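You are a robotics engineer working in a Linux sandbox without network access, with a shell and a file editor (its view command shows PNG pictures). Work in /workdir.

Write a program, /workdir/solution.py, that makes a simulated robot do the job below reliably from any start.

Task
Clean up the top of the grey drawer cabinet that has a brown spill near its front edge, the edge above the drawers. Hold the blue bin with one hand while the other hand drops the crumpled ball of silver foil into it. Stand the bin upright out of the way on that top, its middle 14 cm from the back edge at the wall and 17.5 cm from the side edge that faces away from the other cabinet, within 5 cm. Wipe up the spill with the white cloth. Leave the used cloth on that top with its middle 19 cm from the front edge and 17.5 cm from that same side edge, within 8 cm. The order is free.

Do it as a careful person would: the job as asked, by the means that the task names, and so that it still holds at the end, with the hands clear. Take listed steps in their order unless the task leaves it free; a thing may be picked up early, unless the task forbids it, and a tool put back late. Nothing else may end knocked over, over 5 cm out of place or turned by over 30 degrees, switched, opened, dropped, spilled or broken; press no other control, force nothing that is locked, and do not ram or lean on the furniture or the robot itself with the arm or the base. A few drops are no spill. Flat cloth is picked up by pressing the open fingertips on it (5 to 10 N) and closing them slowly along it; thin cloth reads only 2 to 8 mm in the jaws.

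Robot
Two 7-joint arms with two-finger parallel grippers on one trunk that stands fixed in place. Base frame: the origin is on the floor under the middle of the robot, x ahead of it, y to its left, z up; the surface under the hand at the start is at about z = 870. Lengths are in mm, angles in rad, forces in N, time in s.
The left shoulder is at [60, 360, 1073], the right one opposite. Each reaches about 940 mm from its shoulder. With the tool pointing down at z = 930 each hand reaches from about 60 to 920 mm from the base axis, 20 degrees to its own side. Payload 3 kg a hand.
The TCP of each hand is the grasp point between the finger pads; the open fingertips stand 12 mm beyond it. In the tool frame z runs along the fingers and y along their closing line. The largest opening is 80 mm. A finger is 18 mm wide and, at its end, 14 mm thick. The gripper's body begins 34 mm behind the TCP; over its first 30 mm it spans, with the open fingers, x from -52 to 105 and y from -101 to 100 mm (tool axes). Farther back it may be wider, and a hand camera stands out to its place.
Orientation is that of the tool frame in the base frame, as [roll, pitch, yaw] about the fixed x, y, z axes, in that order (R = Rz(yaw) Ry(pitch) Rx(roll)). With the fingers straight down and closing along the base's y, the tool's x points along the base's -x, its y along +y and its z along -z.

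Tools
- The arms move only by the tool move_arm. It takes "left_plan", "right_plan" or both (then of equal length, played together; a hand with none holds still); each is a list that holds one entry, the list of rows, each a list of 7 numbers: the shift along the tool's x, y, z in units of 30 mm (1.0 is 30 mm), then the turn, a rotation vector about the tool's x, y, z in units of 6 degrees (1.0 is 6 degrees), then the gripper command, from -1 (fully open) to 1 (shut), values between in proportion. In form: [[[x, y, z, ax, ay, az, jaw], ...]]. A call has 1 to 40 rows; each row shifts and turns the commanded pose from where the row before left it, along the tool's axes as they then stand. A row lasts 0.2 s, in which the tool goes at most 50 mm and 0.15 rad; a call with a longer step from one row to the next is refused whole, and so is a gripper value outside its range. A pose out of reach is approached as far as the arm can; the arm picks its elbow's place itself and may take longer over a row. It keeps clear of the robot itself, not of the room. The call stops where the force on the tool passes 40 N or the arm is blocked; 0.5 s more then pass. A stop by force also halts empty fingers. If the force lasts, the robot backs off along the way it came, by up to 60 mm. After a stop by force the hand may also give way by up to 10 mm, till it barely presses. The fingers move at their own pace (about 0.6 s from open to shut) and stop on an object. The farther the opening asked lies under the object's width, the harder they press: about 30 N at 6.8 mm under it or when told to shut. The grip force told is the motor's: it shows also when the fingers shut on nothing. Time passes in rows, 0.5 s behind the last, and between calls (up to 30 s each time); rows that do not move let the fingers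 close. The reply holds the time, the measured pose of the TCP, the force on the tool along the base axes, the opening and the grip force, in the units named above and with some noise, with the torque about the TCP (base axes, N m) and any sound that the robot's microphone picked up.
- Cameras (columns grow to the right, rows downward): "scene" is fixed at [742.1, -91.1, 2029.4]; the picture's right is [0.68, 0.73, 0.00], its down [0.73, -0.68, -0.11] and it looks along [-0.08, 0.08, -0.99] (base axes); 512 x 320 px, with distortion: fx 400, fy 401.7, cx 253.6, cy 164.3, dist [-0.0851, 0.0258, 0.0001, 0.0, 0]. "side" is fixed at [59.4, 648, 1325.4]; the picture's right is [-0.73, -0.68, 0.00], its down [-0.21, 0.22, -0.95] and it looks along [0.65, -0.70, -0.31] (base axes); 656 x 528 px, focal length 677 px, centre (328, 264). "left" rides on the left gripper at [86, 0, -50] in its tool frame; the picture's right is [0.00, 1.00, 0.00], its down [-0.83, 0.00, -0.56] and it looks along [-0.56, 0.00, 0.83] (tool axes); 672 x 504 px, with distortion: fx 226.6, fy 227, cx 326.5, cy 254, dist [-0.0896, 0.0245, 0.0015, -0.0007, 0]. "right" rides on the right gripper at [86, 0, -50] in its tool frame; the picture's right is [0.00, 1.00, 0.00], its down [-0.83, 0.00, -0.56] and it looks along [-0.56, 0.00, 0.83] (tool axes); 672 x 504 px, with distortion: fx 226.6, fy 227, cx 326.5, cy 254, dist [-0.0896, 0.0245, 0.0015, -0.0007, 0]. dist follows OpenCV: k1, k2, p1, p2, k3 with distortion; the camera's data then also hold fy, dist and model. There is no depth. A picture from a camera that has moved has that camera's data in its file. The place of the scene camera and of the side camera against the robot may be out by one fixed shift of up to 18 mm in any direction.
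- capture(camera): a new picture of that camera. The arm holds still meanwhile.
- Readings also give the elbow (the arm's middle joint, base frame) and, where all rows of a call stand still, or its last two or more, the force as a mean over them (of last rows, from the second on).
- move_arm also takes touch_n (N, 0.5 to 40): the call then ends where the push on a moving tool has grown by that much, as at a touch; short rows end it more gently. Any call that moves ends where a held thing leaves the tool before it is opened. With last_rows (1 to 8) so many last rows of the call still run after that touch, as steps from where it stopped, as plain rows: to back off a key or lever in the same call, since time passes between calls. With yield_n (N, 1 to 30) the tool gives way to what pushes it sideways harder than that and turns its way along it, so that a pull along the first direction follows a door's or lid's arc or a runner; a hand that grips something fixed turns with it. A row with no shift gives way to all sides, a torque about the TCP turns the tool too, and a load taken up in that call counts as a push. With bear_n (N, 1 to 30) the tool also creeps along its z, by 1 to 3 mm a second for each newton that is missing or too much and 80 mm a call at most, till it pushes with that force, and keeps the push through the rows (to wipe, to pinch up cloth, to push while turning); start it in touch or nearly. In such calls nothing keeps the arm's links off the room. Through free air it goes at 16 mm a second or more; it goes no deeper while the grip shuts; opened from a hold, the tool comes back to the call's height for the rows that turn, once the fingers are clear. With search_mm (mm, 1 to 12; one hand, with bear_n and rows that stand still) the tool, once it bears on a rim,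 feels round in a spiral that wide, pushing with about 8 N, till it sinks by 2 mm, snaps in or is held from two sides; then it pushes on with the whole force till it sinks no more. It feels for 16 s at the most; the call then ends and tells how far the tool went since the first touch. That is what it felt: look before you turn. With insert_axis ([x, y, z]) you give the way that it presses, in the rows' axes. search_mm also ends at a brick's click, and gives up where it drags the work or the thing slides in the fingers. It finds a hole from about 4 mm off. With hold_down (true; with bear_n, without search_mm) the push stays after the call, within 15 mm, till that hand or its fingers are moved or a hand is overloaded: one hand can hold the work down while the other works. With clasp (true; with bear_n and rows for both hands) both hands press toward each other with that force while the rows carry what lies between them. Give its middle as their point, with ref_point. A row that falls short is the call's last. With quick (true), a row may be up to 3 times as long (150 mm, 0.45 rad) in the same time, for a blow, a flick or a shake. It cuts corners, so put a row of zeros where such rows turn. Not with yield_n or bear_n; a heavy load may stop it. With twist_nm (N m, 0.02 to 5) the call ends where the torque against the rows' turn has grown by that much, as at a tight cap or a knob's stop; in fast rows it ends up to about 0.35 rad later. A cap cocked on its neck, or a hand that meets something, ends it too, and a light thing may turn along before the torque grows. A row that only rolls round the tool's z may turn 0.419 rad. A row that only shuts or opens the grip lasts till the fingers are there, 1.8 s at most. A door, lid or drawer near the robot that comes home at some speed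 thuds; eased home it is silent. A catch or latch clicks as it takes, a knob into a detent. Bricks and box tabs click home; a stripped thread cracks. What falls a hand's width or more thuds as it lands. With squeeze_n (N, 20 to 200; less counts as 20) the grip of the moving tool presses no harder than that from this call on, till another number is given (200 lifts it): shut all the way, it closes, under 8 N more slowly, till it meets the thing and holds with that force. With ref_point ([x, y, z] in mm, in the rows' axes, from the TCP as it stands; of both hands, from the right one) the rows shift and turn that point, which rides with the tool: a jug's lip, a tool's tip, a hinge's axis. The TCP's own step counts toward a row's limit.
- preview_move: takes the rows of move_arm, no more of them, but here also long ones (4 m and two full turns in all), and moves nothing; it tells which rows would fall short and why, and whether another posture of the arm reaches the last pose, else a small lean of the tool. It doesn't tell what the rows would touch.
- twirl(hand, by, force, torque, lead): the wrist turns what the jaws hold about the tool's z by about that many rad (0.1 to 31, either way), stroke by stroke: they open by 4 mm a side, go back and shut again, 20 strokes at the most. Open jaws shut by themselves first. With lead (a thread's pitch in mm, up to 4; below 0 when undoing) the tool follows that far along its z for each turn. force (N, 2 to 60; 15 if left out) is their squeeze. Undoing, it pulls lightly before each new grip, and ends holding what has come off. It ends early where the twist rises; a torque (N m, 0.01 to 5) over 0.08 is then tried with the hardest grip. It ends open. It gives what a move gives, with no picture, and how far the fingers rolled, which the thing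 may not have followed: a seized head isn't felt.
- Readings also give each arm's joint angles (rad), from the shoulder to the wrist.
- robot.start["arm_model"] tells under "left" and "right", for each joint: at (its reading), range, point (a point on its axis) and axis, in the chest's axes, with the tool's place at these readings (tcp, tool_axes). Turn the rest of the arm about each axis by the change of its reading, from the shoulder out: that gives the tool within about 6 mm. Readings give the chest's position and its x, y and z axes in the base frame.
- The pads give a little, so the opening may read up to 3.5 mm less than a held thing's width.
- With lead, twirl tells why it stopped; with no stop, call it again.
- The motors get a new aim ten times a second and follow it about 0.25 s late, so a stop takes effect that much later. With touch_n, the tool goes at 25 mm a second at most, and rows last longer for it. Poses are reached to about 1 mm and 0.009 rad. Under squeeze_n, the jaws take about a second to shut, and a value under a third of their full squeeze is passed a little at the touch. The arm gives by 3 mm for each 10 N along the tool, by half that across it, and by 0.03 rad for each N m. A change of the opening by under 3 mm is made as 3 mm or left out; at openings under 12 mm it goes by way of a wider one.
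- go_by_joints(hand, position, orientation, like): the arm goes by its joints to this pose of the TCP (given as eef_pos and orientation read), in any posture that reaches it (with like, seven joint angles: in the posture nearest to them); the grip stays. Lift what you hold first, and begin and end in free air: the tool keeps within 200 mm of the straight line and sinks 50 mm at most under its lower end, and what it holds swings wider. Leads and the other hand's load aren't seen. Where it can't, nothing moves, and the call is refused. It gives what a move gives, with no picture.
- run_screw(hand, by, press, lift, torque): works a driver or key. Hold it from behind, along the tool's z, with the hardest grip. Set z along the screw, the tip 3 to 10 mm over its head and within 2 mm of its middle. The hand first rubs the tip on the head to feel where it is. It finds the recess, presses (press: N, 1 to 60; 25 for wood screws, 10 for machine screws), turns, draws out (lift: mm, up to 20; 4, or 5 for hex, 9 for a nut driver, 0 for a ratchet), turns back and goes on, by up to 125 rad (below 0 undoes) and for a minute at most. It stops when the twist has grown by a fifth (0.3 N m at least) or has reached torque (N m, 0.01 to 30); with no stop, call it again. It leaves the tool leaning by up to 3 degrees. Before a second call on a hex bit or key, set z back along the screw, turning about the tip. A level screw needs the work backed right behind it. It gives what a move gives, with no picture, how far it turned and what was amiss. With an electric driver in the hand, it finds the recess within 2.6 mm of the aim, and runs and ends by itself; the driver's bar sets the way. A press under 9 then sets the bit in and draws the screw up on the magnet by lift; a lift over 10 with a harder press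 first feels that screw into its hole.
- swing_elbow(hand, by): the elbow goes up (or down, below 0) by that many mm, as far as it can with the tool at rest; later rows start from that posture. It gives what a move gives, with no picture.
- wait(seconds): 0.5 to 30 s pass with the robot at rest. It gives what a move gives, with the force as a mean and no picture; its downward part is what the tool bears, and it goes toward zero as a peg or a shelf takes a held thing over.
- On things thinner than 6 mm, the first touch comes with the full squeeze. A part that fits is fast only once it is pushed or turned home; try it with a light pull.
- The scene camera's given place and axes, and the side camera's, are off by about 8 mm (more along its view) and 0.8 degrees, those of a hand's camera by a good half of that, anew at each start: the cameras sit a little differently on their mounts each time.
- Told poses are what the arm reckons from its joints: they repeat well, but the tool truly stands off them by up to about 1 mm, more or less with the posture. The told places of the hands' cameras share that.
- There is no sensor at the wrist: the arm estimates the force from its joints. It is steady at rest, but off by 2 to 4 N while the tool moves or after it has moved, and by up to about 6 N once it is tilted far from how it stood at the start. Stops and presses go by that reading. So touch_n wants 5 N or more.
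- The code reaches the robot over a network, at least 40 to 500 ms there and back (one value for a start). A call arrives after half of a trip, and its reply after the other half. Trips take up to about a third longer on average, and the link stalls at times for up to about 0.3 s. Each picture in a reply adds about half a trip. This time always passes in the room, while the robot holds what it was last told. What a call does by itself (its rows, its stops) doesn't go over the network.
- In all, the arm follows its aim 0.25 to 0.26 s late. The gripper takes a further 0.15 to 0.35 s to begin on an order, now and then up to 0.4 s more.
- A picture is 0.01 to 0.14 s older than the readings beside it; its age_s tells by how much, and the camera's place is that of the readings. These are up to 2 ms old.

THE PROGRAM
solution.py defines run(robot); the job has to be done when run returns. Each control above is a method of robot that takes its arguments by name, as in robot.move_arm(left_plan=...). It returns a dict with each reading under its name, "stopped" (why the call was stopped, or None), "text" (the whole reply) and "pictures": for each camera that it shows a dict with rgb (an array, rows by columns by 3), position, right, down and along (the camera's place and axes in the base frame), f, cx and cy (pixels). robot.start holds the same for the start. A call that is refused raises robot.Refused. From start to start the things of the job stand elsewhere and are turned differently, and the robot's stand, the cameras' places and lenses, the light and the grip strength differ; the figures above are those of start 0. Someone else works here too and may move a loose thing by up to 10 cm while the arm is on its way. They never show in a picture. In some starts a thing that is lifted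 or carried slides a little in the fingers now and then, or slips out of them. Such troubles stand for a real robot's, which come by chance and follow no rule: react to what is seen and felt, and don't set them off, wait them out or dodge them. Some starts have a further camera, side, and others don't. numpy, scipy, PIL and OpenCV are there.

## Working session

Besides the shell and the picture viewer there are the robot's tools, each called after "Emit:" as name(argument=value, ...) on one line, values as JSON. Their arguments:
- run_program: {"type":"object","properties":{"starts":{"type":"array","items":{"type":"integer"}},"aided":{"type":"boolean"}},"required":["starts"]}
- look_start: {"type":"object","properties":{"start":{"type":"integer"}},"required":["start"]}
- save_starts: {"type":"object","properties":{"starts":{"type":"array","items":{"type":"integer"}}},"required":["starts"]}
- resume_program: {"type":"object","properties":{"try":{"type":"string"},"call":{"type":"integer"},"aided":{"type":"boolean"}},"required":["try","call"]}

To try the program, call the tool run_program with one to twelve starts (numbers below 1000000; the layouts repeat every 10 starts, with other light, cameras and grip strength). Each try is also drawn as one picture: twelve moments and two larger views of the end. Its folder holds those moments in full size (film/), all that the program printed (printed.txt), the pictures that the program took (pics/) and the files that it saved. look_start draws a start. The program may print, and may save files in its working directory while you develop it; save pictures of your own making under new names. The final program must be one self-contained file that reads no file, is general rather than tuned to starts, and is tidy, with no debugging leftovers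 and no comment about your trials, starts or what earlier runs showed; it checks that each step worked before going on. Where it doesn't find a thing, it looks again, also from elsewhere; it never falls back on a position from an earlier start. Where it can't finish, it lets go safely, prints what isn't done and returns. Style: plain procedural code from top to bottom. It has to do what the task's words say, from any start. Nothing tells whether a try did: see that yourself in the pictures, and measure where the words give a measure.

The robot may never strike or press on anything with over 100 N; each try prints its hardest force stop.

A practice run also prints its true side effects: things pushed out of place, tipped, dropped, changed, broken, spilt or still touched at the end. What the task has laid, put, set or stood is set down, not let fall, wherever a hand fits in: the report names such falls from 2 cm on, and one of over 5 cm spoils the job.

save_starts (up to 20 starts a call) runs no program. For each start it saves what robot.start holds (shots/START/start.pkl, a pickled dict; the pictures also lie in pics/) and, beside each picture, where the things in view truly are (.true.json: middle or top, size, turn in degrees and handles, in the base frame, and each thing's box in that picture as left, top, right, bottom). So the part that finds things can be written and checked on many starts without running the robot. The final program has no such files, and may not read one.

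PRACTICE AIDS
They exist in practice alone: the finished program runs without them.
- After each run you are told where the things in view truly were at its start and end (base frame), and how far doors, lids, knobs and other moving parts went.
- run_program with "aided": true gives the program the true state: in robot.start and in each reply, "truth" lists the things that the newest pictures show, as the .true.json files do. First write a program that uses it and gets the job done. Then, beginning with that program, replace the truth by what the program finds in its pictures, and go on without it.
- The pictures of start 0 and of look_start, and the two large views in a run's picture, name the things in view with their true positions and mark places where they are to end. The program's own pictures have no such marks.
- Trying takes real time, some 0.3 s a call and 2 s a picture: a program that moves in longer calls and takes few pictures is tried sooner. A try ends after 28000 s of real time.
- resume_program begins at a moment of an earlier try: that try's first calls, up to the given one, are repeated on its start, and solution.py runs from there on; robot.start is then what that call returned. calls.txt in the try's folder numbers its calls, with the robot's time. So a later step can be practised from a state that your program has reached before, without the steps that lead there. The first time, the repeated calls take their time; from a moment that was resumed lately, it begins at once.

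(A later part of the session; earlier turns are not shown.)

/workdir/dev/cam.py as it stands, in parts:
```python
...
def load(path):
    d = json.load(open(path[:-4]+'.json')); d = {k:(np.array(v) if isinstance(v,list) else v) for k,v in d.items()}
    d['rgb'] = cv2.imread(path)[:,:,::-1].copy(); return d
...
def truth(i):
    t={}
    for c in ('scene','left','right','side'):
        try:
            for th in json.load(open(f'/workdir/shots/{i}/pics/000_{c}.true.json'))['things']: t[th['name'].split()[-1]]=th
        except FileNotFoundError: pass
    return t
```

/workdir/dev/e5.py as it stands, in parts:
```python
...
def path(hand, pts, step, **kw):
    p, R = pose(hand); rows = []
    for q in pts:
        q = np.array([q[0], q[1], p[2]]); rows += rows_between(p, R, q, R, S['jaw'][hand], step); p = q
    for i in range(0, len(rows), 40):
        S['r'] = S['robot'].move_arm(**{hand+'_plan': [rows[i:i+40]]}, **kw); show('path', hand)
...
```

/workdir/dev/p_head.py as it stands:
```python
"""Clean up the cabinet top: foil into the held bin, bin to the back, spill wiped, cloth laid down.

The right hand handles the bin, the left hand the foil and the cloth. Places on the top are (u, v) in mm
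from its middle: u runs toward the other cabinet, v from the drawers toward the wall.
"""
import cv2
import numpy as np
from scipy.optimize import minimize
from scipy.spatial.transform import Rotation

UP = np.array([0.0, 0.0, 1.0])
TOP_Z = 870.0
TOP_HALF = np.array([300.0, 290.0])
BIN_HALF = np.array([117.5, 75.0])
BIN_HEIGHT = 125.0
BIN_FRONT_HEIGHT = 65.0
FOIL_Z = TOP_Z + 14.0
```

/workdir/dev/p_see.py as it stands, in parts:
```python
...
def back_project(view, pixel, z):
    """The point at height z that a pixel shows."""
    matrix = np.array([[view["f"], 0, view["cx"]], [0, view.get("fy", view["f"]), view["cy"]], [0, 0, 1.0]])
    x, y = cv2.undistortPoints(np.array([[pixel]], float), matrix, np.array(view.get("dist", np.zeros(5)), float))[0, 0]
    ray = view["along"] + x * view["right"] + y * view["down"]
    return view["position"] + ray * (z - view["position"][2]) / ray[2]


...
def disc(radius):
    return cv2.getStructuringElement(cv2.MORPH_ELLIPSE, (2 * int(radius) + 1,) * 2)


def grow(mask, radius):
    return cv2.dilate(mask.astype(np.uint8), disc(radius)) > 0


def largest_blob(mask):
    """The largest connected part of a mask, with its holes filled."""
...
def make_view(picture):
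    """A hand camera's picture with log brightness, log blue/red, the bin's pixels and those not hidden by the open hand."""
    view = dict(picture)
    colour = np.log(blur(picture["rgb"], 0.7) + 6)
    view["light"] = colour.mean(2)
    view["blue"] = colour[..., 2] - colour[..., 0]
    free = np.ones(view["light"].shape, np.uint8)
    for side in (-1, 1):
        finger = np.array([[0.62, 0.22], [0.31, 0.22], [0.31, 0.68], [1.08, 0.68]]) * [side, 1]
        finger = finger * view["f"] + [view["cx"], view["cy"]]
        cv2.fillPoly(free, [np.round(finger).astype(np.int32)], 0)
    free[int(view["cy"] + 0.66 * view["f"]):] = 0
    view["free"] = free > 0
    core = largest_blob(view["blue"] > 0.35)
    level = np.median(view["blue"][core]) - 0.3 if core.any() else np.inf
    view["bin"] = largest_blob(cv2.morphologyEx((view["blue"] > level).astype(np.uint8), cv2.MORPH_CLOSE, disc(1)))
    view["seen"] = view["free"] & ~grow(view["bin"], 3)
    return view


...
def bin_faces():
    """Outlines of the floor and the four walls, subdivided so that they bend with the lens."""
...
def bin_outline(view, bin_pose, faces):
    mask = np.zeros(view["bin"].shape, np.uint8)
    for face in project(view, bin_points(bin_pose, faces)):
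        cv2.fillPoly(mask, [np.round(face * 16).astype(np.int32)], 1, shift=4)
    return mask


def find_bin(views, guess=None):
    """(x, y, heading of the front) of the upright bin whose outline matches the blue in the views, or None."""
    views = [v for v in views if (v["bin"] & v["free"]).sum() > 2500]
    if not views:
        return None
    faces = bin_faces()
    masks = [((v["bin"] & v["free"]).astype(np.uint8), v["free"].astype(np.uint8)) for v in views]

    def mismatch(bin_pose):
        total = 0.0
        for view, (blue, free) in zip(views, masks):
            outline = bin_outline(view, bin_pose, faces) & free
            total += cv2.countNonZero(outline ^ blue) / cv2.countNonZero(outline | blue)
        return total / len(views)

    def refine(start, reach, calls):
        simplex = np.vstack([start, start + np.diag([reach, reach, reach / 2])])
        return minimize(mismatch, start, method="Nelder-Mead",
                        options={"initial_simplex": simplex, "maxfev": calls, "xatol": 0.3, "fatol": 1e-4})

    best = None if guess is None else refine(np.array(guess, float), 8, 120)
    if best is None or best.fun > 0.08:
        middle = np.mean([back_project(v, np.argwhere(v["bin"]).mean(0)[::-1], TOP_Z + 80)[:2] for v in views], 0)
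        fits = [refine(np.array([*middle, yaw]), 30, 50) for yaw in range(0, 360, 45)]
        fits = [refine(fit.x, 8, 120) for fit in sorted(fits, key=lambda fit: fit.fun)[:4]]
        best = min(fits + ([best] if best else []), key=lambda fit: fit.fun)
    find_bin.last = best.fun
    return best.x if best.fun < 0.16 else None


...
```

```bash
cd /workdir; cat dev/base.py; cat dev/e6.py; cat dev/cam.py; cat dev/t1.py; cat dev/mont.py; nproc
```

```text
import numpy as np, time, pickle, os
from scipy.spatial.transform import Rotation as Rot
np.set_printoptions(precision=1, suppress=True, linewidth=160)
S = {}
def rotm(rpy): return Rot.from_euler('xyz', rpy).as_matrix()
def pose(hand):
    r = S['r']; return np.array(r[hand+'_eef_pos'], float), rotm(r[hand+'_orientation'])
def down(xdir_deg, lean_deg=0):
    """tool z down, tool x along heading; lean>0: body leans to tool -x"""
    a = np.radians(xdir_deg)
    x = np.array([np.cos(a), np.sin(a), 0]); z = np.array([0,0,-1.]); y = np.cross(z, x)
    return np.column_stack([x,y,z]) @ Rot.from_rotvec([0, np.radians(lean_deg), 0]).as_matrix()
def rows_between(p0, R0, p1, R1, jaw, step=40., turn=0.13, n=None):
    rv = Rot.from_matrix(R0.T @ R1).as_rotvec()
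    if n is None: n = max(1, int(np.ceil(max(np.linalg.norm(p1-p0)/step, np.linalg.norm(rv)/turn))))
    rows = []; R = R0
    for i in range(n):
        rows.append([*(R.T @ (p1-p0)/n/30), *(np.degrees(rv)/n/6), jaw])
        R = R @ Rot.from_rotvec(rv/n).as_matrix()
    return [[float(v) for v in r] for r in rows]
def show(tag, hand):
    r = S['r']
    print(f"{tag}: t={r['time']:.1f} {hand} p={np.array(r[hand+'_eef_pos'])} o={np.degrees(r[hand+'_orientation'])} F={np.array(r[hand+'_force'])} T={r[hand+'_wrist_torque']} w={r[hand+'_grip_width']} g={r[hand+'_gripper_force']} q={r[hand+'_joint angles']} stop={r['stopped']}")
def move(hand, p, R=None, jaw=None, step=40., tag='move', **kw):
    p0, R0 = pose(hand)
    if R is None: R = R0
    if jaw is None: jaw = S['jaw'][hand]
    S['jaw'][hand] = jaw
    rows = rows_between(p0, R0, np.array(p, float), R, jaw, step)
    for i in range(0, len(rows), 40):
        S['r'] = S['robot'].move_arm(**{hand+'_plan': [rows[i:i+40]]}, **kw)
    show(tag, hand); return S['r']
def grip(hand, jaw, n=1, **kw):
    S['jaw'][hand] = jaw
    S['r'] = S['robot'].move_arm(**{hand+'_plan': [[[0,0,0,0,0,0,jaw]]*n]}, **kw); show('grip', hand); return S['r']
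def preview(hand, p, R):
    p0, R0 = pose(hand)
    rows = rows_between(p0, R0, np.array(p, float), R, S['jaw'][hand], 45, .14)
    return S['robot'].preview_move(**{hand+'_plan': [rows]})
def begin(robot):
    S['robot'] = robot; S['r'] = robot.start
    S['jaw'] = {h: (-1. if robot.start[h+'_grip_width']>70 else 1.) for h in ('left','right')}
def thing(r, name):
    for t in r.get('truth', []):
        if name in t['name']: return t
def hd(deg): return np.array([np.cos(np.radians(deg)), np.sin(np.radians(deg)), 0])
LOG = []
def cap(cam, tag):
    r = S['robot'].capture(camera=cam)
    LOG.append(dict(tag=tag, pic=r['pictures'][cam], truth=r['truth'], r={k:v for k,v in r.items() if k not in ('pictures','truth')}))
    pickle.dump(LOG, open('log.pkl','wb'))
    for t in r['truth']:
        n = t['name'].split()[-1]
        if n in ('bin','wad','cloth'):
            if n in K and np.linalg.norm(np.array(K[n]['centre'])-t['centre'])>6: print('CHANGED', tag, n, K[n]['centre'], K[n].get('yaw'), '->', t['centre'], t.get('yaw'), t.get('tilt'))
            K[n] = t
    return r
K = {}
def run(robot):
    begin(robot)
    st = robot.start
    for t in st['truth']: K[t['name'].split()[-1]] = t
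    T = np.array(K['worktop']['top'])
    U, V, Z = hd(45), hd(-45), np.array([0,0,1.])
    move('right', T-U*215+V*10+Z*380, down(225))
    move('left', T+U*60-V*180+Z*380, down(135))
    cap('left','survey'); cap('right','survey'); cap('scene','survey')
    move('right', T-U*400+V*30+Z*380, down(225))
    c = np.array(K['bin']['centre']); fp = np.array(K['wad']['centre'])
    across = hd(K['bin']['yaw']); along = hd(K['bin']['yaw']+90)
    d = fp-c
    away = across*np.sign(d@across) if abs(d@across)-75 > abs(d@along)-117 else along*np.sign(d@along)
    hh = np.degrees(np.arctan2(away[1], away[0]))%360
    move('left', fp+Z*160, down(hh)); cap('left','foil160')
    fp = np.array(K['wad']['centre'])
    move('left', fp+Z*60, step=25); cap('left','foil60')
    fp = np.array(K['wad']['centre'])
    move('left', fp+Z*25, step=25); cap('left','foil25')
    move('left', fp+Z*4, step=8, touch_n=8)
    grip('left', 1., 1, squeeze_n=20)
    move('left', fp+Z*120, step=20); cap('left','foilheld')
    move('left', T+U*160-V*150+Z*130, down(95), step=25)
    def wall():
        c = np.array(K['bin']['centre']); across = hd(K['bin']['yaw'])
        if across @ hd(165) < 0: across = -across
        g = c + across*74; g[2] = 995-18
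        return g, np.degrees(np.arctan2(across[1], across[0]))+90
    g, xd = wall()
    move('right', g+Z*220+hd(xd+90)*74, down(xd)); cap('right','bin200')
    g, xd = wall()
    move('right', g+Z*70, down(xd)); cap('right','bin70')
    g, xd = wall()
    move('right', g+Z*40, down(xd))
    move('right', g, step=20, touch_n=8)
    grip('right', 1., 1)
    move('right', g+[0,0,30], step=8)
    h=275
    m = T - U*150 - V*30; m[2] = 1007
    al = hd(h+180); far = hd(h+90)
    move('right', m - far*74, down(h), step=15); cap('right','held')
    p = m + al*72 + far*5; p[2] = 1025+20
    if S['r']['left_grip_width']>15 and S['r']['right_grip_width']>1.5:
        move('left', p+al*110+Z*40, down(h+180,-25), step=25)
        move('left', p, step=15)
        grip('left', -0.7, 1)
        cap('right','dropped')
        move('left', p+al*110+Z*40)
    move('left', T+U*60-V*220+Z*380, down(135), jaw=-1)
    goal = T - U*127 + V*153; goal[2] = 1007
    move('right', goal-V*74, down(225), step=15)
    r = move('right', goal-V*74-Z*40, step=4, touch_n=6)
    grip('right', -1., 1)
    move('right', goal-V*74+Z*60, step=20)
    move('right', goal-V*30-U*10+Z*200, step=30); cap('right','stood')
    move('right', T-U*215+V*10+Z*380, down(225))
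    move('left', T+U*60-V*180+Z*380, down(135))
    cap('left','survey2'); cap('right','survey2')
    move('left', T+U*110-V*70+Z*180, down(160)); cap('left','cloth')
    grip('left', 1., 1, squeeze_n=200)
import numpy as np, cv2, json, pickle
def load(path):
    d = json.load(open(path[:-4]+'.json')); d = {k:(np.array(v) if isinstance(v,list) else v) for k,v in d.items()}
    d['rgb'] = cv2.imread(path)[:,:,::-1].copy(); return d
def project(pic, pts):
    d = np.asarray(pts, float) - pic['position']
    z = d @ pic['along']; zz = np.maximum(z, 1e-3)
    x, y = d @ pic['right']/zz, d @ pic['down']/zz
    k1,k2,p1,p2,k3 = pic.get('dist', np.zeros(5))
    r2 = np.minimum(x*x+y*y, 25); g = 1+r2*(k1+r2*(k2+r2*k3))
    xd = x*g+2*p1*x*y+p2*(r2+2*x*x); yd = y*g+p1*(r2+2*y*y)+2*p2*x*y
    return np.stack([pic['f']*xd+pic['cx'], pic.get('fy',pic['f'])*yd+pic['cy']], -1), z
def rect(pic, T, yaw=45, z=870, half=380, res=1.5):
    a = np.radians(yaw); U = np.array([np.cos(a),np.sin(a),0]); V = np.array([np.sin(a),-np.cos(a),0])
    g = np.arange(-half, half, res)
    P = np.array([T[0],T[1],z]) + g[None,:,None]*U + g[:,None,None]*V
    uv, zz = project(pic, P); uv[zz<=0] = -10
    return cv2.remap(pic['rgb'], uv[...,0].astype(np.float32), uv[...,1].astype(np.float32), cv2.INTER_LINEAR)
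def truth(i):
    t={}
    for c in ('scene','left','right','side'):
        try:
            for th in json.load(open(f'/workdir/shots/{i}/pics/000_{c}.true.json'))['things']: t[th['name'].split()[-1]]=th
        except FileNotFoundError: pass
    return t
import sys,time,glob; sys.path.insert(0,'dev')
from cam import truth
import pickle
exec(open('dev/p_head.py').read()+open('dev/p_see.py').read())
np.set_printoptions(precision=0, suppress=True)
def yawerr(a,b): return (a-(b-90)+180)%360-180
for i in range(int(sys.argv[1]),int(sys.argv[2])):
    st=pickle.load(open(f'shots/{i}/start.pkl','rb')); t=truth(i); t0=time.time()
    views=[make_view(st['pictures'][c]) for c in ('left','right')]
    b=find_bin(views); t1=time.time()
    s=f"{i} bin {b[:2]-t['bin']['centre'][:2]} {yawerr(b[2],t['bin']['yaw']):.0f} {find_bin.last:.2f}" if b is not None else f'{i} nobin {find_bin.last}'
    top=find_top(views,b); t2=time.time()
    T={'middle':np.array(t['worktop']['top']),'yaw':45}
    if top:
        f=find_foil(views,top,lambda p:inside_top(top_uv(top,p),0))
        s+=f" top {top_uv(T,top['middle'])} {top['yaw']:.1f} {refine_top.last:.2f} spill {top_uv(top,find_spill(views,top).mean(0))} foil {None if f is None else (f-t['wad']['centre'])[:2]} {find_foil.last:.2f} {find_foil.second:.2f}"
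    print(s, f't {t1-t0:.1f} {t2-t1:.1f} {time.time()-t2:.1f}')
import sys
from PIL import Image, ImageDraw
out, cols, w = sys.argv[1], int(sys.argv[2]), int(sys.argv[3]); fs = sys.argv[4:]
h = w*3//4
M = Image.new('RGB', (cols*w, -(-len(fs)//cols)*h))
for k, f in enumerate(fs):
    im = Image.open(f).convert('RGB'); s = min(w/im.width, h/im.height)
    im = im.resize((int(im.width*s), int(im.height*s)), Image.LANCZOS)
    ImageDraw.Draw(im).text((4,4), '/'.join(f.split('/')[-3::2]), fill=(255,0,0))
    M.paste(im, ((k%cols)*w, (k//cols)*h))
M.save(out)
2
```

```bash
cd /workdir; python3 dev/mont.py view/a.png 2 672 shots/0/pics/000_left.png shots/0/pics/000_right.png shots/0/pics/000_scene.png shots/0/pics/000_side.png; cat shots/0/pics/000_right.true.json | head -c 2500
```

```text
{"time_s": 0.0, "things": [{"name": "parts bin", "centre": [661.0, -19.0, 932.0], "size": [150.0, 235.0, 125.0], "yaw": -138.0, "tilt": 0, "foot_top_z": [870.0, 995.0], "handles": [[585.0, 66.0, 935.0]], "box": [358, 142, 541, 308]}, {"name": "foil wad", "centre": [503.0, -68.0, 883.0], "size": [46.0, 38.0, 28.0], "yaw": 17.0, "tilt": 15, "foot_top_z": [862.0, 904.0], "box": [407, 108, 433, 140]}, {"name": "tool cabinet worktop", "top": [748.0, 44.0, 870.0], "size": [592.0, 560.0], "yaw": -135.0}, {"name": "white lint-free cloth", "centre": [823.0, 156.0, 871.0], "corners": [[989.0, 163.0, 871.0], [811.0, 324.0, 871.0], [648.0, 145.0, 873.0], [825.0, -15.0, 871.0]], "top_z": 873.0, "own_corners": [[648.0, 145.0, 873.0], [825.0, -15.0, 871.0], [989.0, 163.0, 871.0], [811.0, 324.0, 871.0]], "lies_open": 1.0, "box": [430, 245, 543, 322]}]}
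```

View /workdir/view/a.png

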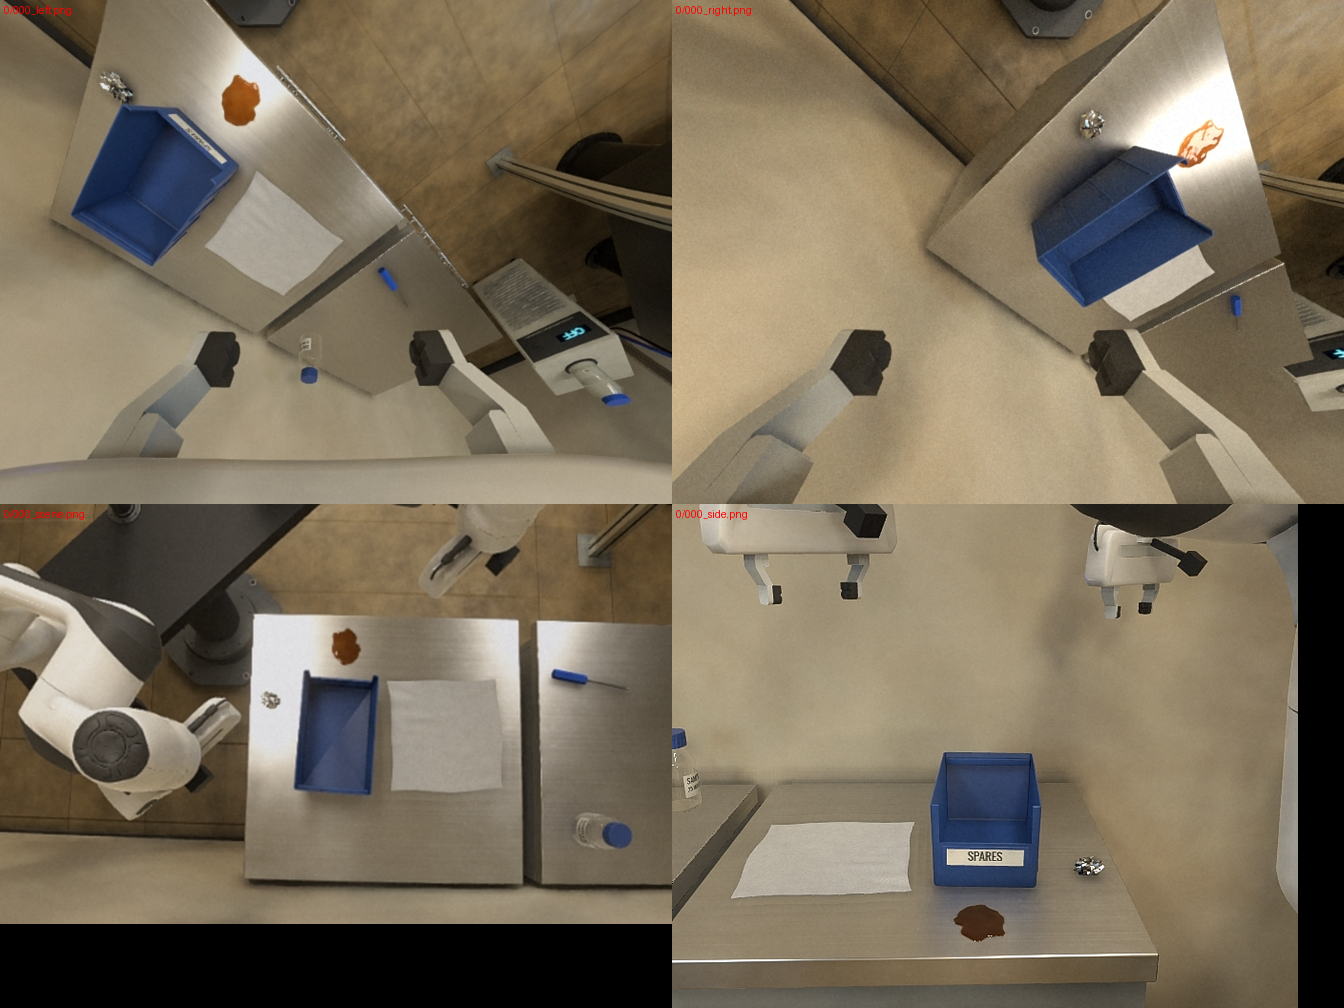

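```bash
cd /workdir; cat > dev/d1.py <<'E'
import sys,time,glob; sys.path.insert(0,'dev')
from cam import truth
import pickle
exec(open('dev/p_head.py').read()+open('dev/p_see.py').read())
out=[]
for i in map(int,sys.argv[1:]):
    st=pickle.load(open(f'shots/{i}/start.pkl','rb')); t=truth(i)
    views=[make_view(st['pictures'][c]) for c in ('left','right')]
    b=find_bin(views); print(b, find_bin.last, t['bin']['centre'], t['bin']['yaw']-90)
    row=[]
    for v in views:
        im=v['rgb'].copy()
        o=bin_outline(v,[*t['bin']['centre'][:2],t['bin']['yaw']-90],bin_faces())
        for m,c in ((v['bin'],(255,0,0)),(o,(0,255,0)),(v['free'],(255,255,0))):
            cv2.drawContours(im,cv2.findContours(m.astype(np.uint8),cv2.RETR_LIST,cv2.CHAIN_APPROX_NONE)[0],-1,c,1)
        row.append(im)
    out.append(np.hstack(row))
cv2.imwrite('view/a.png',np.vstack(out)[:,:,::-1])
E
python3 dev/d1.py 0 1
```

```text
None 0.24778013548858596 [661.0, -19.0, 932.0] -228.0
[ 618.49048353 -140.46773426   20.85718608] 0.1393979433996989 [610.0, -140.0, 932.0] 21.0
```

View /workdir/view/a.png

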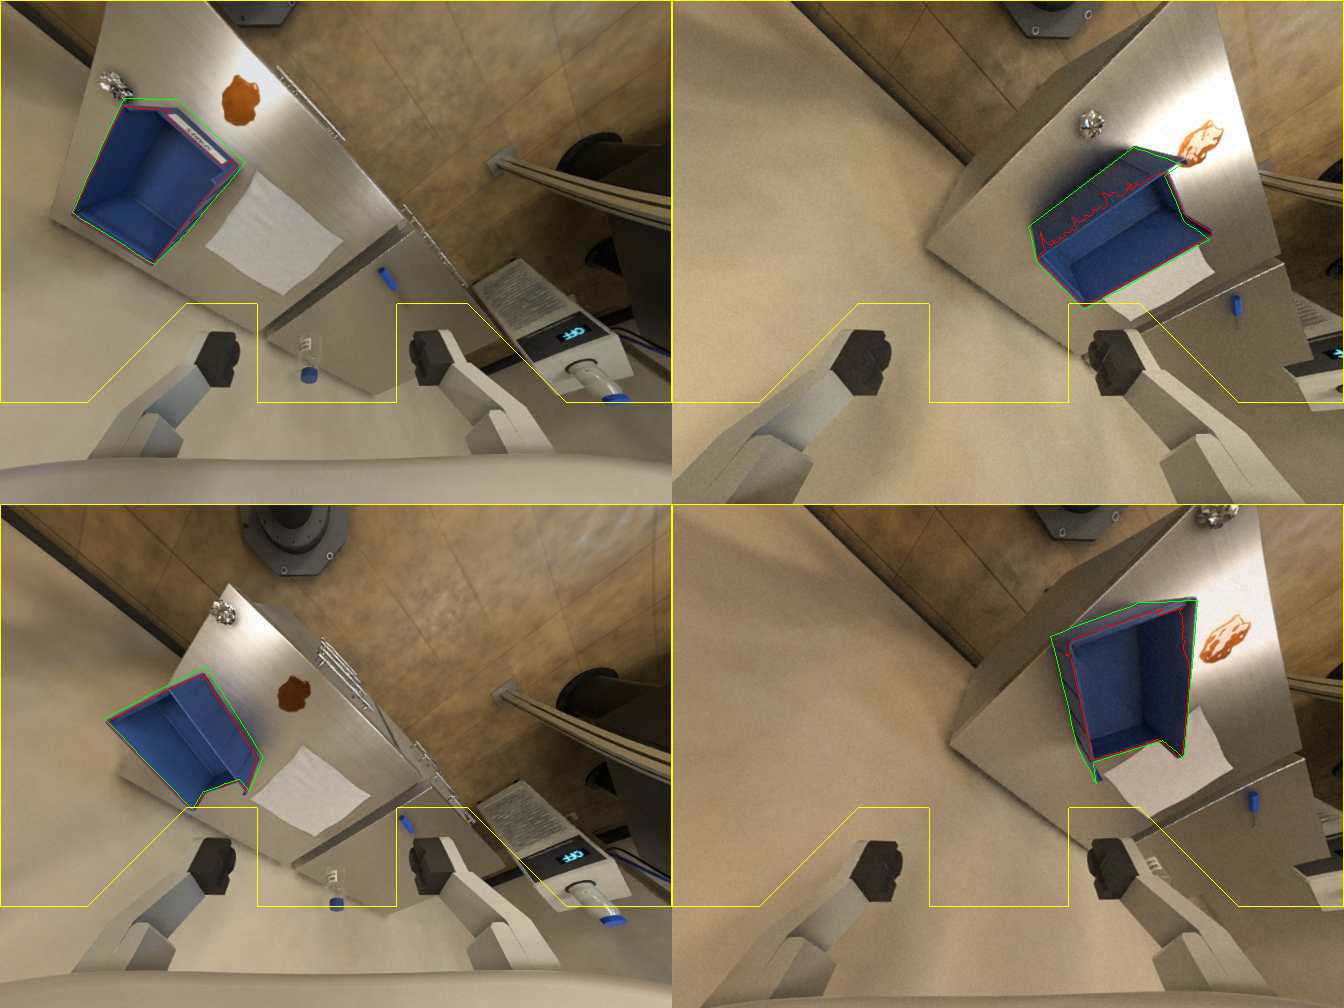

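```bash
cd /workdir; cat > dev/d2.py <<'E'
import sys,time,glob; sys.path.insert(0,'dev')
from cam import truth
import pickle
exec(open('dev/p_head.py').read()+open('dev/p_see.py').read())
out=[]
for i in map(int,sys.argv[1:]):
    st=pickle.load(open(f'shots/{i}/start.pkl','rb')); t=truth(i)
    views=[make_view(st['pictures'][c]) for c in ('left','right')]
    row=[]
    for v in views:
        o=bin_outline(v,[*t['bin']['centre'][:2],t['bin']['yaw']-90],bin_faces())>0
        inner=~grow(~o,4); ring=grow(o,25)&~grow(o,5)
        print(i,np.round(np.percentile(v['blue'][inner],[2,5,10,50,90]),2),np.round(np.percentile(v['blue'][ring],[10,50,90,98,99.5]),2), np.round(np.median(v['blue'][-20:,200:450]),2))
        im=cv2.applyColorMap(np.clip((v['blue']+0.7)/1.6*255,0,255).astype(np.uint8),cv2.COLORMAP_TURBO)
        row.append(cv2.resize(im,(448,336)))
    out.append(np.hstack(row))
cv2.imwrite('view/a.png',np.vstack([np.hstack(out[k:k+2]) for k in range(0,8,2)]))
E
python3 dev/d2.py 0 1 2 3 4 5 6 7 8 9 10 11 12 13 14 15
```

```text
0 [-0.11  0.06  0.41  0.8   1.05] [-0.35 -0.27 -0.12 -0.1  -0.06] -0.18
0 [0.16 0.22 0.29 0.73 0.87] [-0.36 -0.2  -0.    0.15  0.26] -0.31
1 [0.42 0.57 0.63 0.79 0.88] [-0.42 -0.29 -0.11 -0.03  0.01] -0.26
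1 [0.04 0.09 0.16 0.58 0.83] [-0.48 -0.26 -0.16 -0.05 -0.05] -0.36
2 [0.03 0.45 0.61 0.71 0.83] [-0.46 -0.29 -0.05  0.09  0.12] -0.25
2 [-0.32 -0.03  0.39  0.67  0.82] [-0.4  -0.3  -0.18 -0.01  0.  ] -0.34
3 [0.06 0.4  0.62 0.76 0.89] [-0.42 -0.26 -0.08  0.03  0.08] -0.21
3 [-0.17  0.17  0.49  0.73  0.9 ] [-0.31 -0.21 -0.1   0.    0.  ] -0.22
4 [0.06 0.49 0.57 0.74 0.9 ] [-0.42 -0.31 -0.09  0.07  0.74] -0.24
4 [0.11 0.18 0.47 0.67 0.91] [-0.42 -0.27 -0.14 -0.11 -0.1 ] -0.25
5 [0.1  0.5  0.61 0.82 1.  ] [-0.38 -0.28 -0.07 -0.02 -0.  ] -0.19
5 [0.24 0.3  0.36 0.75 0.98] [-0.3  -0.22 -0.07 -0.06  0.17] -0.2
6 [0.17 0.39 0.52 0.76 0.97] [-0.38 -0.33 -0.08 -0.04 -0.02] -0.22
6 [-0.06  0.36  0.58  0.76  0.96] [-0.4  -0.25 -0.09 -0.07 -0.04] -0.25
7 [0.46 0.53 0.57 0.75 0.88] [-0.45 -0.34 -0.14 -0.09 -0.05] -0.28
7 [-0.02  0.11  0.23  0.69  0.95] [-0.35 -0.24 -0.    0.01  0.16] -0.24
8 [-0.04  0.38  0.67  0.84  1.05] [-0.34 -0.23 -0.08 -0.06 -0.05] -0.16
8 [-0.06  0.09  0.21  0.73  0.96] [-0.28 -0.12 -0.01  0.02  0.03] -0.2
9 [0.44 0.54 0.61 0.84 1.  ] [-0.34 -0.23 -0.04  0.01  0.05] -0.22
9 [-0.14  0.15  0.5   0.83  0.98] [-0.26 -0.15 -0.03  0.    0.  ] -0.15
10 [-0.18  0.01  0.52  0.74  0.89] [-0.38 -0.28 -0.14  0.15  0.54] -0.3
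10 [0.3  0.35 0.41 0.8  0.95] [-0.33 -0.25 -0.12  0.08  0.19] -0.27
11 [0.2  0.51 0.58 0.71 0.83] [-0.48 -0.36 -0.12 -0.06 -0.02] -0.28
11 [0.14 0.22 0.41 0.62 0.87] [-0.45 -0.26 -0.14 -0.    0.  ] -0.27
12 [0.27 0.68 0.74 0.85 1.03] [-0.33 -0.19  0.02  0.12  0.17] -0.13
12 [-0.15  0.02  0.37  0.76  0.94] [-0.3  -0.17 -0.08  0.    0.  ] -0.19
13 [0.19 0.54 0.58 0.71 0.82] [-0.46 -0.33 -0.09  0.01  0.05] -0.3
13 [0.34 0.44 0.51 0.67 0.86] [-0.37 -0.26 -0.16 -0.13 -0.09] -0.28
14 [-0.    0.26  0.43  0.79  0.97] [-0.41 -0.29 -0.12 -0.07 -0.05] -0.26
14 [0.07 0.12 0.23 0.68 0.92] [-0.39 -0.26 -0.12 -0.1  -0.06] -0.28
15 [0.39 0.56 0.64 0.84 1.02] [-0.37 -0.26 -0.05  0.02  0.06] -0.2
15 [0.23 0.26 0.32 0.73 0.97] [-0.36 -0.29 -0.12 -0.1  -0.09] -0.28
```

View /workdir/view/a.png

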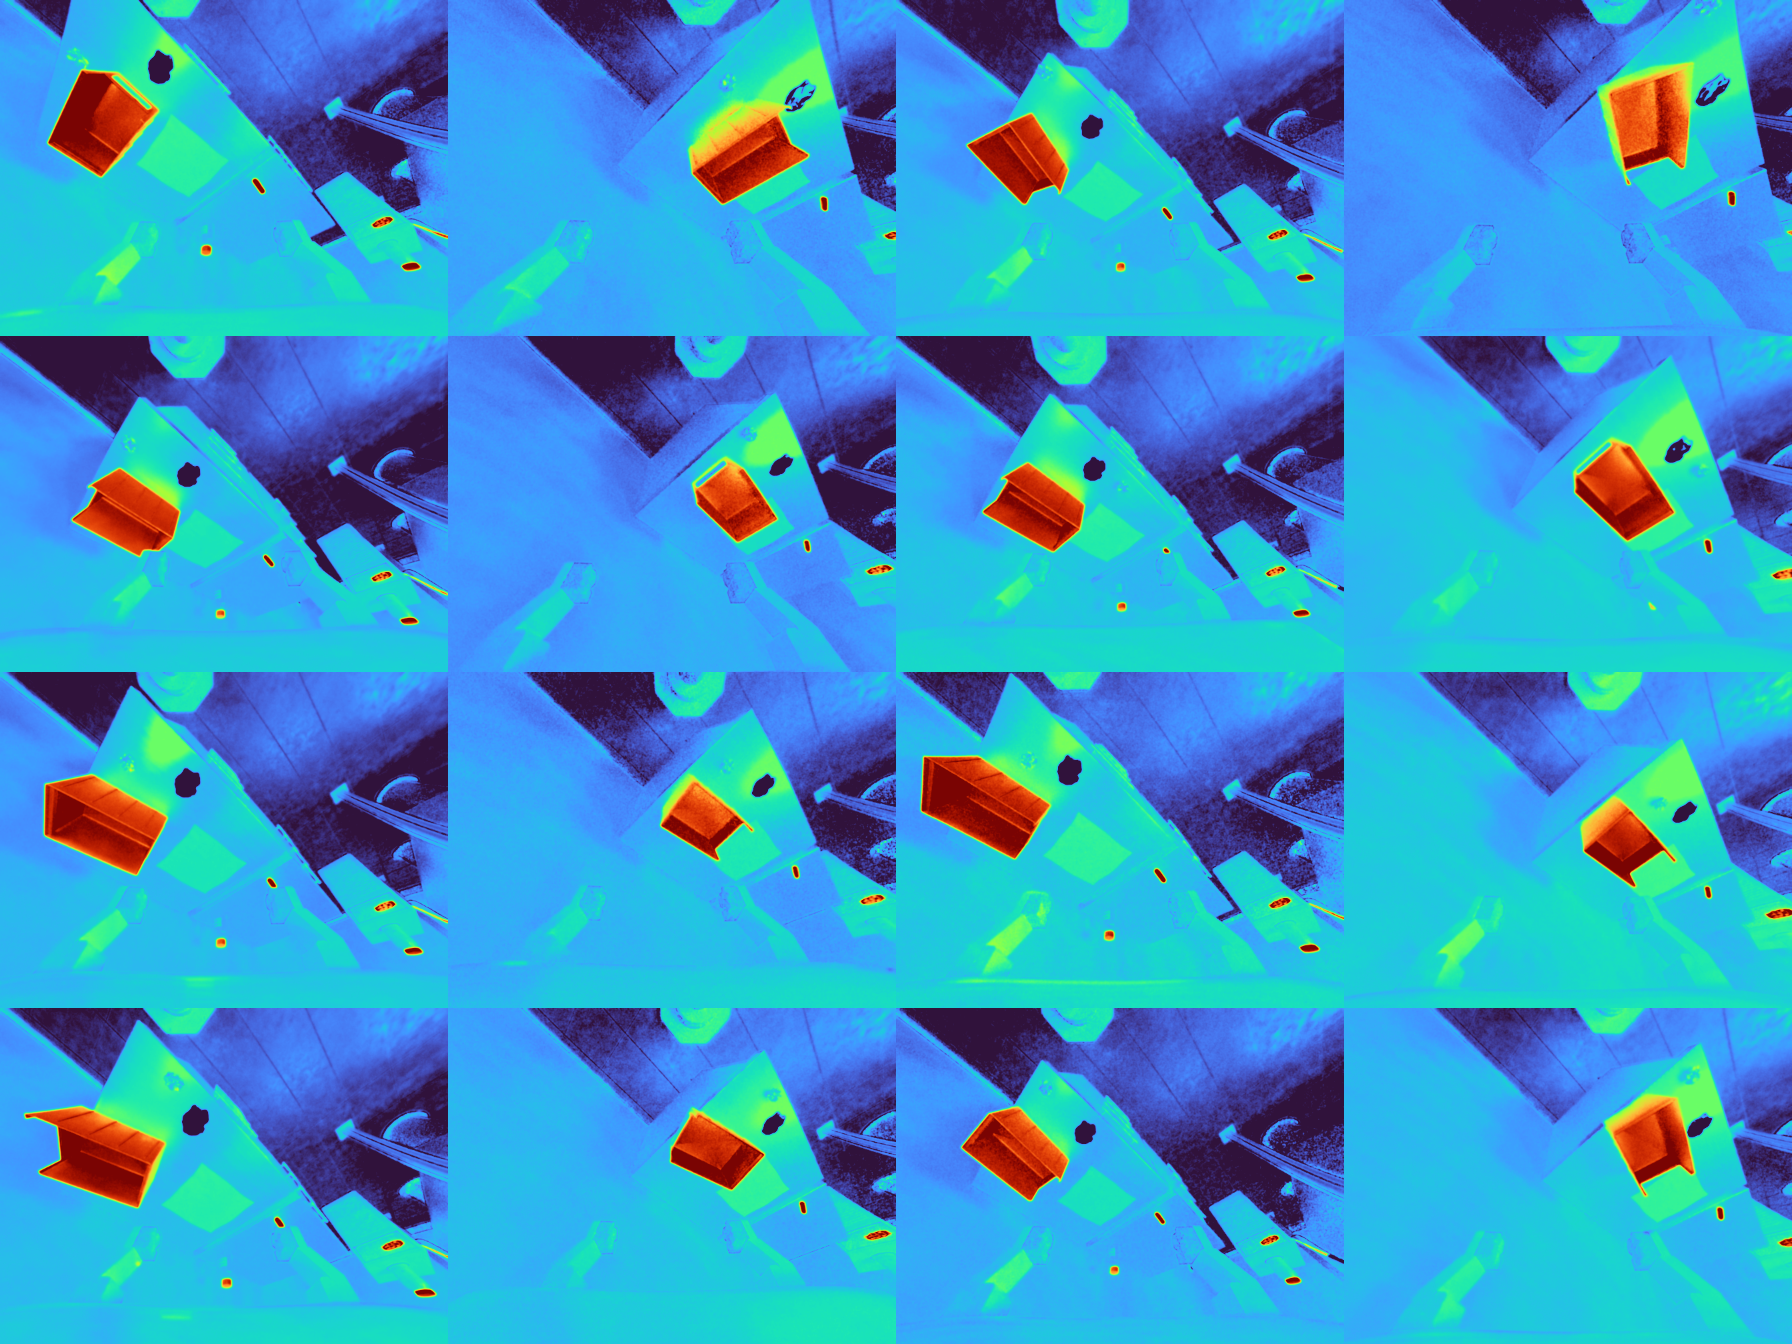

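```bash
cd /workdir; python3 - <<'E'
s=open('dev/p_see.py').read()
old=s[s.index('    core = largest_blob(view["blue"] > 0.35)'):s.index('    return view\n')]
new='''    view["bin"] = largest_blob(cv2.morphologyEx((view["blue"] > 0.35).astype(np.uint8), cv2.MORPH_CLOSE, disc(1)))
    view["seen"] = view["free"] & ~grow(view["bin"], 3)
'''
s=s.replace(old,new)
s=s.replace('''    masks = [((v["bin"] & v["free"]).astype(np.uint8), v["free"].astype(np.uint8)) for v in views]
''','''    masks = []
    for view in views:
        # Shaded outer walls and the bin's mirror image in the steel are equally faint blue: they count neither way.
        faint = (view["blue"] > 0.03) & ~grow(view["bin"], 1)
        faint = cv2.morphologyEx(faint.astype(np.uint8), cv2.MORPH_OPEN, disc(1)) > 0
        counted = view["free"] & ~faint
        masks.append(((view["bin"] & counted).astype(np.uint8), counted.astype(np.uint8)))
''')
s=s.replace('''for view, (blue, free) in zip(views, masks):
            outline = bin_outline(view, bin_pose, faces) & free''','''for view, (blue, counted) in zip(views, masks):
            outline = bin_outline(view, bin_pose, faces) & counted''')
open('dev/p_see.py','w').write(s)
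E
python3 dev/t1.py 0 14
```

```text
0 bin [-1.  2.] 0 0.12 top [-6. -7.] 45.0 0.36 spill [ -85. -204.] foil [-3. -2.] 0.74 0.33 t 0.2 1.2 0.4
1 bin [ 6. -1.] 1 0.09 top [3. 2.] 45.5 0.39 spill [ -91. -215.] foil [ 5. -4.] 0.69 0.26 t 0.2 1.0 0.3
2 bin [6. 4.] -0 0.10 top [-1.  1.] 44.2 0.40 spill [ -90. -221.] foil [1. 5.] 0.75 0.21 t 0.2 1.0 0.3
3 bin [ 3. -1.] -0 0.10 top [-2.  6.] 44.8 0.43 spill [ -91. -213.] foil [ -1. -11.] 0.57 0.25 t 0.2 1.1 0.3
4 bin [-3. -8.] -0 0.12 top [-16.   2.] 44.5 0.40 spill [ -86. -218.] foil [-6. -6.] 0.77 0.26 t 0.2 1.1 0.3
5 bin [ 7. -1.] -0 0.07 top [2. 6.] 45.0 0.50 spill [ -90. -218.] foil [ 4. -0.] 0.79 0.39 t 0.2 1.0 0.3
6 bin [4. 1.] -2 0.13 top [1. 4.] 45.2 0.39 spill [ -91. -219.] foil [ 1. -2.] 0.79 0.27 t 0.2 1.1 0.3
7 bin [1. 5.] -0 0.13 top [ -2. -10.] 45.0 0.38 spill [ -88. -211.] foil [-6.  3.] 0.75 0.41 t 0.2 1.1 0.3
8 bin [ 3. -6.] 0 0.08 top [-4. 16.] 45.0 0.37 spill [ -87. -233.] foil [-9.  2.] 0.72 0.30 t 0.2 1.0 0.3
9 bin [ 4. -4.] 0 0.08 top [ 0. -2.] 45.0 0.50 spill [ -90. -213.] foil [ 2. -3.] 0.77 0.27 t 0.2 1.0 0.3
10 bin [-4. -7.] 0 0.08 top [-1. -5.] 44.8 0.41 spill [ -95. -213.] foil [-7. -3.] 0.76 0.26 t 0.2 1.1 0.3
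11 bin [ 3. -2.] -1 0.07 top [-2. -0.] 45.2 0.46 spill [ -91. -217.] foil [-4. -3.] 0.76 0.20 t 0.2 1.1 0.3
12 bin [9. 3.] -1 0.11 top [4. 4.] 45.0 0.44 spill [ -90. -218.] foil [6. 3.] 0.76 0.23 t 0.2 1.0 0.3
13 bin [1. 2.] -0 0.10 top [-4. -4.] 44.8 0.50 spill [ -90. -213.] foil [-5. -2.] 0.72 0.35 t 0.2 1.0 0.3
```

```bash
cd /workdir; python3 dev/t1.py 14 40; cat > dev/t2.py <<'E'
import sys,time,glob; sys.path.insert(0,'dev')
import pickle
exec(open('dev/p_head.py').read()+open('dev/p_see.py').read())
np.set_printoptions(precision=0, suppress=True)
def yawerr(a,b): return (a-(b-90)+180)%360-180
out=[]
for i in range(20,30):
    L=pickle.load(open(f'runs/008_start{i}/log.pkl','rb'))
    s=f'{i}'
    for e in L:
        if e['tag'] in ('survey','bin200','bin70','stood','survey2') and e['pic']['rgb'].shape[1]==672:
            t={th['name'].split()[-1]:th for th in e['truth']}
            if 'bin' not in t: continue
            v=make_view(e['pic']); b=find_bin([v])
            s+=f" | {e['tag']} "+(f"{b[:2]-t['bin']['centre'][:2]} {yawerr(b[2],t['bin']['yaw']):.0f} " if b is not None else 'None ')+f"{find_bin.last:.2f}"
            if i in (20,21,23) and e['tag'] in('bin200','bin70','stood'):
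                im=v['rgb'].copy()
                o=bin_outline(v,b if b is not None else [*t['bin']['centre'][:2],t['bin']['yaw']-90],bin_faces())
                for m,c in ((v['bin'],(255,0,0)),(o,(0,255,0))):
                    cv2.drawContours(im,cv2.findContours(m.astype(np.uint8),cv2.RETR_LIST,cv2.CHAIN_APPROX_NONE)[0],-1,c,1)
                out.append(im)
    print(s)
cv2.imwrite('view/a.png',np.vstack([np.hstack(out[k:k+3]) for k in range(0,9,3)])[:,:,::-1])
E
python3 dev/t2.py
```

```text
14 bin [7. 3.] -0 0.08 top [ 1. -1.] 44.8 0.42 spill [ -93. -214.] foil [-0.  1.] 0.79 0.21 t 0.3 1.3 0.4
15 bin [-0. -1.] -1 0.09 top [-5. -7.] 44.5 0.41 spill [ -88. -215.] foil [-8.  3.] 0.75 0.41 t 0.2 1.2 0.4
16 bin [2. 8.] -0 0.11 top [-4.  3.] 45.2 0.39 spill [ -86. -220.] foil [0. 2.] 0.77 0.31 t 0.2 1.2 0.4
17 bin [2. 2.] -0 0.08 top [-1. -3.] 45.2 0.45 spill [ -88. -217.] foil [-2.  1.] 0.78 0.33 t 0.2 1.1 0.4
18 bin [ 2. -6.] -1 0.14 top [-10.  12.] 44.5 0.33 spill [ -86. -224.] foil [ 4. -0.] 0.68 0.27 t 0.2 1.1 0.4
19 bin [7. 6.] -1 0.08 top [-3.  6.] 45.2 0.43 spill [ -83. -218.] foil [ 5. -1.] 0.75 0.39 t 0.2 1.1 0.4
20 bin [-1.  0.] -0 0.08 top [-2.  1.] 44.8 0.46 spill [ -92. -217.] foil [0. 3.] 0.79 0.37 t 0.2 1.1 0.3
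21 bin [-1.  1.] 0 0.11 top [-3. -9.] 45.0 0.38 spill [ -90. -212.] foil [-5. -1.] 0.76 0.38 t 0.2 1.1 0.3
22 bin [ 5. -4.] 1 0.15 top [-1. 11.] 45.0 0.39 spill [ -90. -224.] foil [4. 0.] 0.65 0.21 t 0.2 1.0 0.3
23 bin [-4. -7.] -0 0.09 top [-5. -0.] 45.2 0.48 spill [ -91. -216.] foil [-8. -7.] 0.68 0.24 t 0.2 0.9 0.3
24 bin [ 3. -8.] -1 0.12 top [24. -3.] 45.5 0.35 spill [-120. -211.] foil [ 2. -7.] 0.78 0.32 t 0.2 0.9 0.3
25 bin [  3. -10.] 1 0.10 top [-5.  8.] 45.0 0.44 spill [ -90. -221.] foil [-1. -7.] 0.76 0.32 t 0.2 0.9 0.3
26 bin [4. 6.] -2 0.11 top [ 3. -7.] 45.5 0.46 spill [ -89. -215.] foil [-3.  2.] 0.76 0.20 t 0.2 0.8 0.3
27 bin [13. -3.] -1 0.10 top [3. 8.] 44.8 0.45 spill [ -91. -215.] foil [11. -2.] 0.77 0.35 t 0.2 0.9 0.3
28 bin [7. 3.] 1 0.11 top [-10.   1.] 45.0 0.42 spill [ -80. -217.] foil [-6. -2.] 0.65 0.36 t 0.2 1.0 0.3
29 bin [ 2. -1.] -2 0.10 top [-2. -3.] 44.5 0.42 spill [ -92. -214.] foil [-0. -0.] 0.78 0.37 t 0.2 0.9 0.3
30 bin [ 1. -6.] -0 0.11 top [-4. -1.] 45.0 0.48 spill [ -91. -214.] foil [-4. -2.] 0.77 0.22 t 0.2 0.9 0.3
31 bin [ 8. -5.] -1 0.06 top [4. 7.] 44.8 0.44 spill [ -92. -218.] foil [ 5. -3.] 0.77 0.26 t 0.2 1.1 0.3
32 bin [-1.  3.] -0 0.12 top [-8.  1.] 45.0 0.42 spill [ -86. -220.] foil [-5.  2.] 0.77 0.31 t 0.2 1.1 0.4
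33 bin [4. 3.] -0 0.09 top [ 2. -2.] 45.2 0.51 spill [ -92. -216.] foil [-3.  2.] 0.79 0.37 t 0.2 1.1 0.3
34 bin [ 3. -3.] -1 0.09 top [-6.  1.] 44.8 0.48 spill [ -88. -218.] foil [-3. -3.] 0.80 0.36 t 0.2 1.1 0.3
35 bin [-7. -3.] -2 0.11 top [-16.  -3.] 44.5 0.43 spill [ -85. -217.] foil [-9. -3.] 0.80 0.41 t 0.2 1.1 0.4
36 bin [ 7. -2.] -3 0.09 top [2. 5.] 44.8 0.41 spill [ -91. -218.] foil [ 2. -1.] 0.76 0.29 t 0.2 1.1 0.3
37 bin [13.  3.] -1 0.08 top [-1.  5.] 44.8 0.40 spill [ -87. -218.] foil [ 8. -0.] 0.71 0.25 t 0.2 1.1 0.3
38 bin [ 4. -7.] 1 0.08 top [-7.  4.] 44.8 0.45 spill [ -91. -216.] foil [-1. -4.] 0.78 0.25 t 0.2 1.1 0.4
39 bin [-8.  8.] -0 0.12 top [ -2. -14.] 45.5 0.40 spill [ -91. -209.] foil [-10.   7.] 0.75 0.46 t 0.2 1.2 0.3
20 | survey [  1. -11.] -4 0.10 | survey [3. 4.] 0 0.07 | bin200 [0. 1.] -1 0.02 | bin70 [ 1. -3.] -2 0.02 | stood [ 1. -1.] -0 0.03 | survey2 [ -8. -12.] 2 0.09 | survey2 [13.  8.] -1 0.09
21 | survey [ 0. -5.] -1 0.07 | survey [-3.  0.] -0 0.07 | bin200 [-3. -1.] -0 0.08 | bin70 [-9. -2.] 0 0.05 | stood [-3.  0.] -0 0.07 | survey2 [ -7. -11.] -179 0.10 | survey2 [ 5. 10.] -2 0.13
22 | survey [ 1. -2.] -1 0.13 | survey [17.  7.] 0 0.09 | bin200 [13. -0.] -1 0.11 | bin70 [13. -2.] -0 0.05 | stood [12.  0.] -1 0.08 | survey2 [1. 2.] 1 0.08 | survey2 [28.  8.] 1 0.12
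23 | survey [-7. -8.] -2 0.08 | survey [6. 5.] 1 0.07 | bin200 [-1.  0.] -0 0.06 | bin70 [0. 0.] 0 0.03 | stood [ 1. -1.] 0 0.04 | survey2 [ -9. -14.] -179 0.09 | survey2 [6. 2.] -1 0.07
24 | survey [-7. -6.] 4 0.09 | survey [12.  9.] 1 0.12 | bin200 [4. 7.] 1 0.10 | bin70 [9. 5.] 1 0.11 | stood [10.  6.] 1 0.14 | survey2 [ -4. -10.] 3 0.09 | survey2 [ 6. 10.] -0 0.13
25 | survey [-7. -5.] 2 0.07 | survey [13.  3.] 1 0.10 | bin200 [ 9. -0.] -0 0.09 | bin70 [6. 1.] -0 0.03 | stood [ 8. -2.] -0 0.06 | survey2 [ -7. -10.] 2 0.07 | survey2 None 0.20
26 | survey [ 0. -5.] 4 0.10 | survey [-2.  1.] -0 0.04 | bin200 [-2.  1.] 0 0.03 | bin70 [-0.  1.] 0 0.02 | stood [-0.  1.] -0 0.03 | survey2 [-1. -9.] -178 0.10 | survey2 [4. 6.] -1 0.08
27 | survey [ 10. -10.] -2 0.11 | survey [10.  5.] -0 0.08 | bin200 [8. 9.] -1 0.07 | bin70 [7. 9.] 1 0.04 | stood [5. 9.] 0 0.05 | survey2 [ -1. -22.] 2 0.08 | survey2 [18. 18.] -2 0.13
28 | survey [ 9. -5.] -5 0.09 | survey [ 6. 10.] 1 0.13 | bin200 [-7.  2.] 1 0.05 | bin70 [-6.  4.] 1 0.03 | stood [3. 5.] 1 0.06 | survey2 [-12. -10.] 14 0.12 | survey2 [15. 15.] -1 0.13
29 | survey [-3. -7.] -1 0.10 | survey [5. 8.] -0 0.10 | bin200 [2. 2.] -3 0.11 | bin70 [1. 1.] -0 0.09 | stood [1. 3.] -0 0.10 | survey2 [ -5. -14.] 0 0.10 | survey2 [3. 9.] -4 0.11
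```

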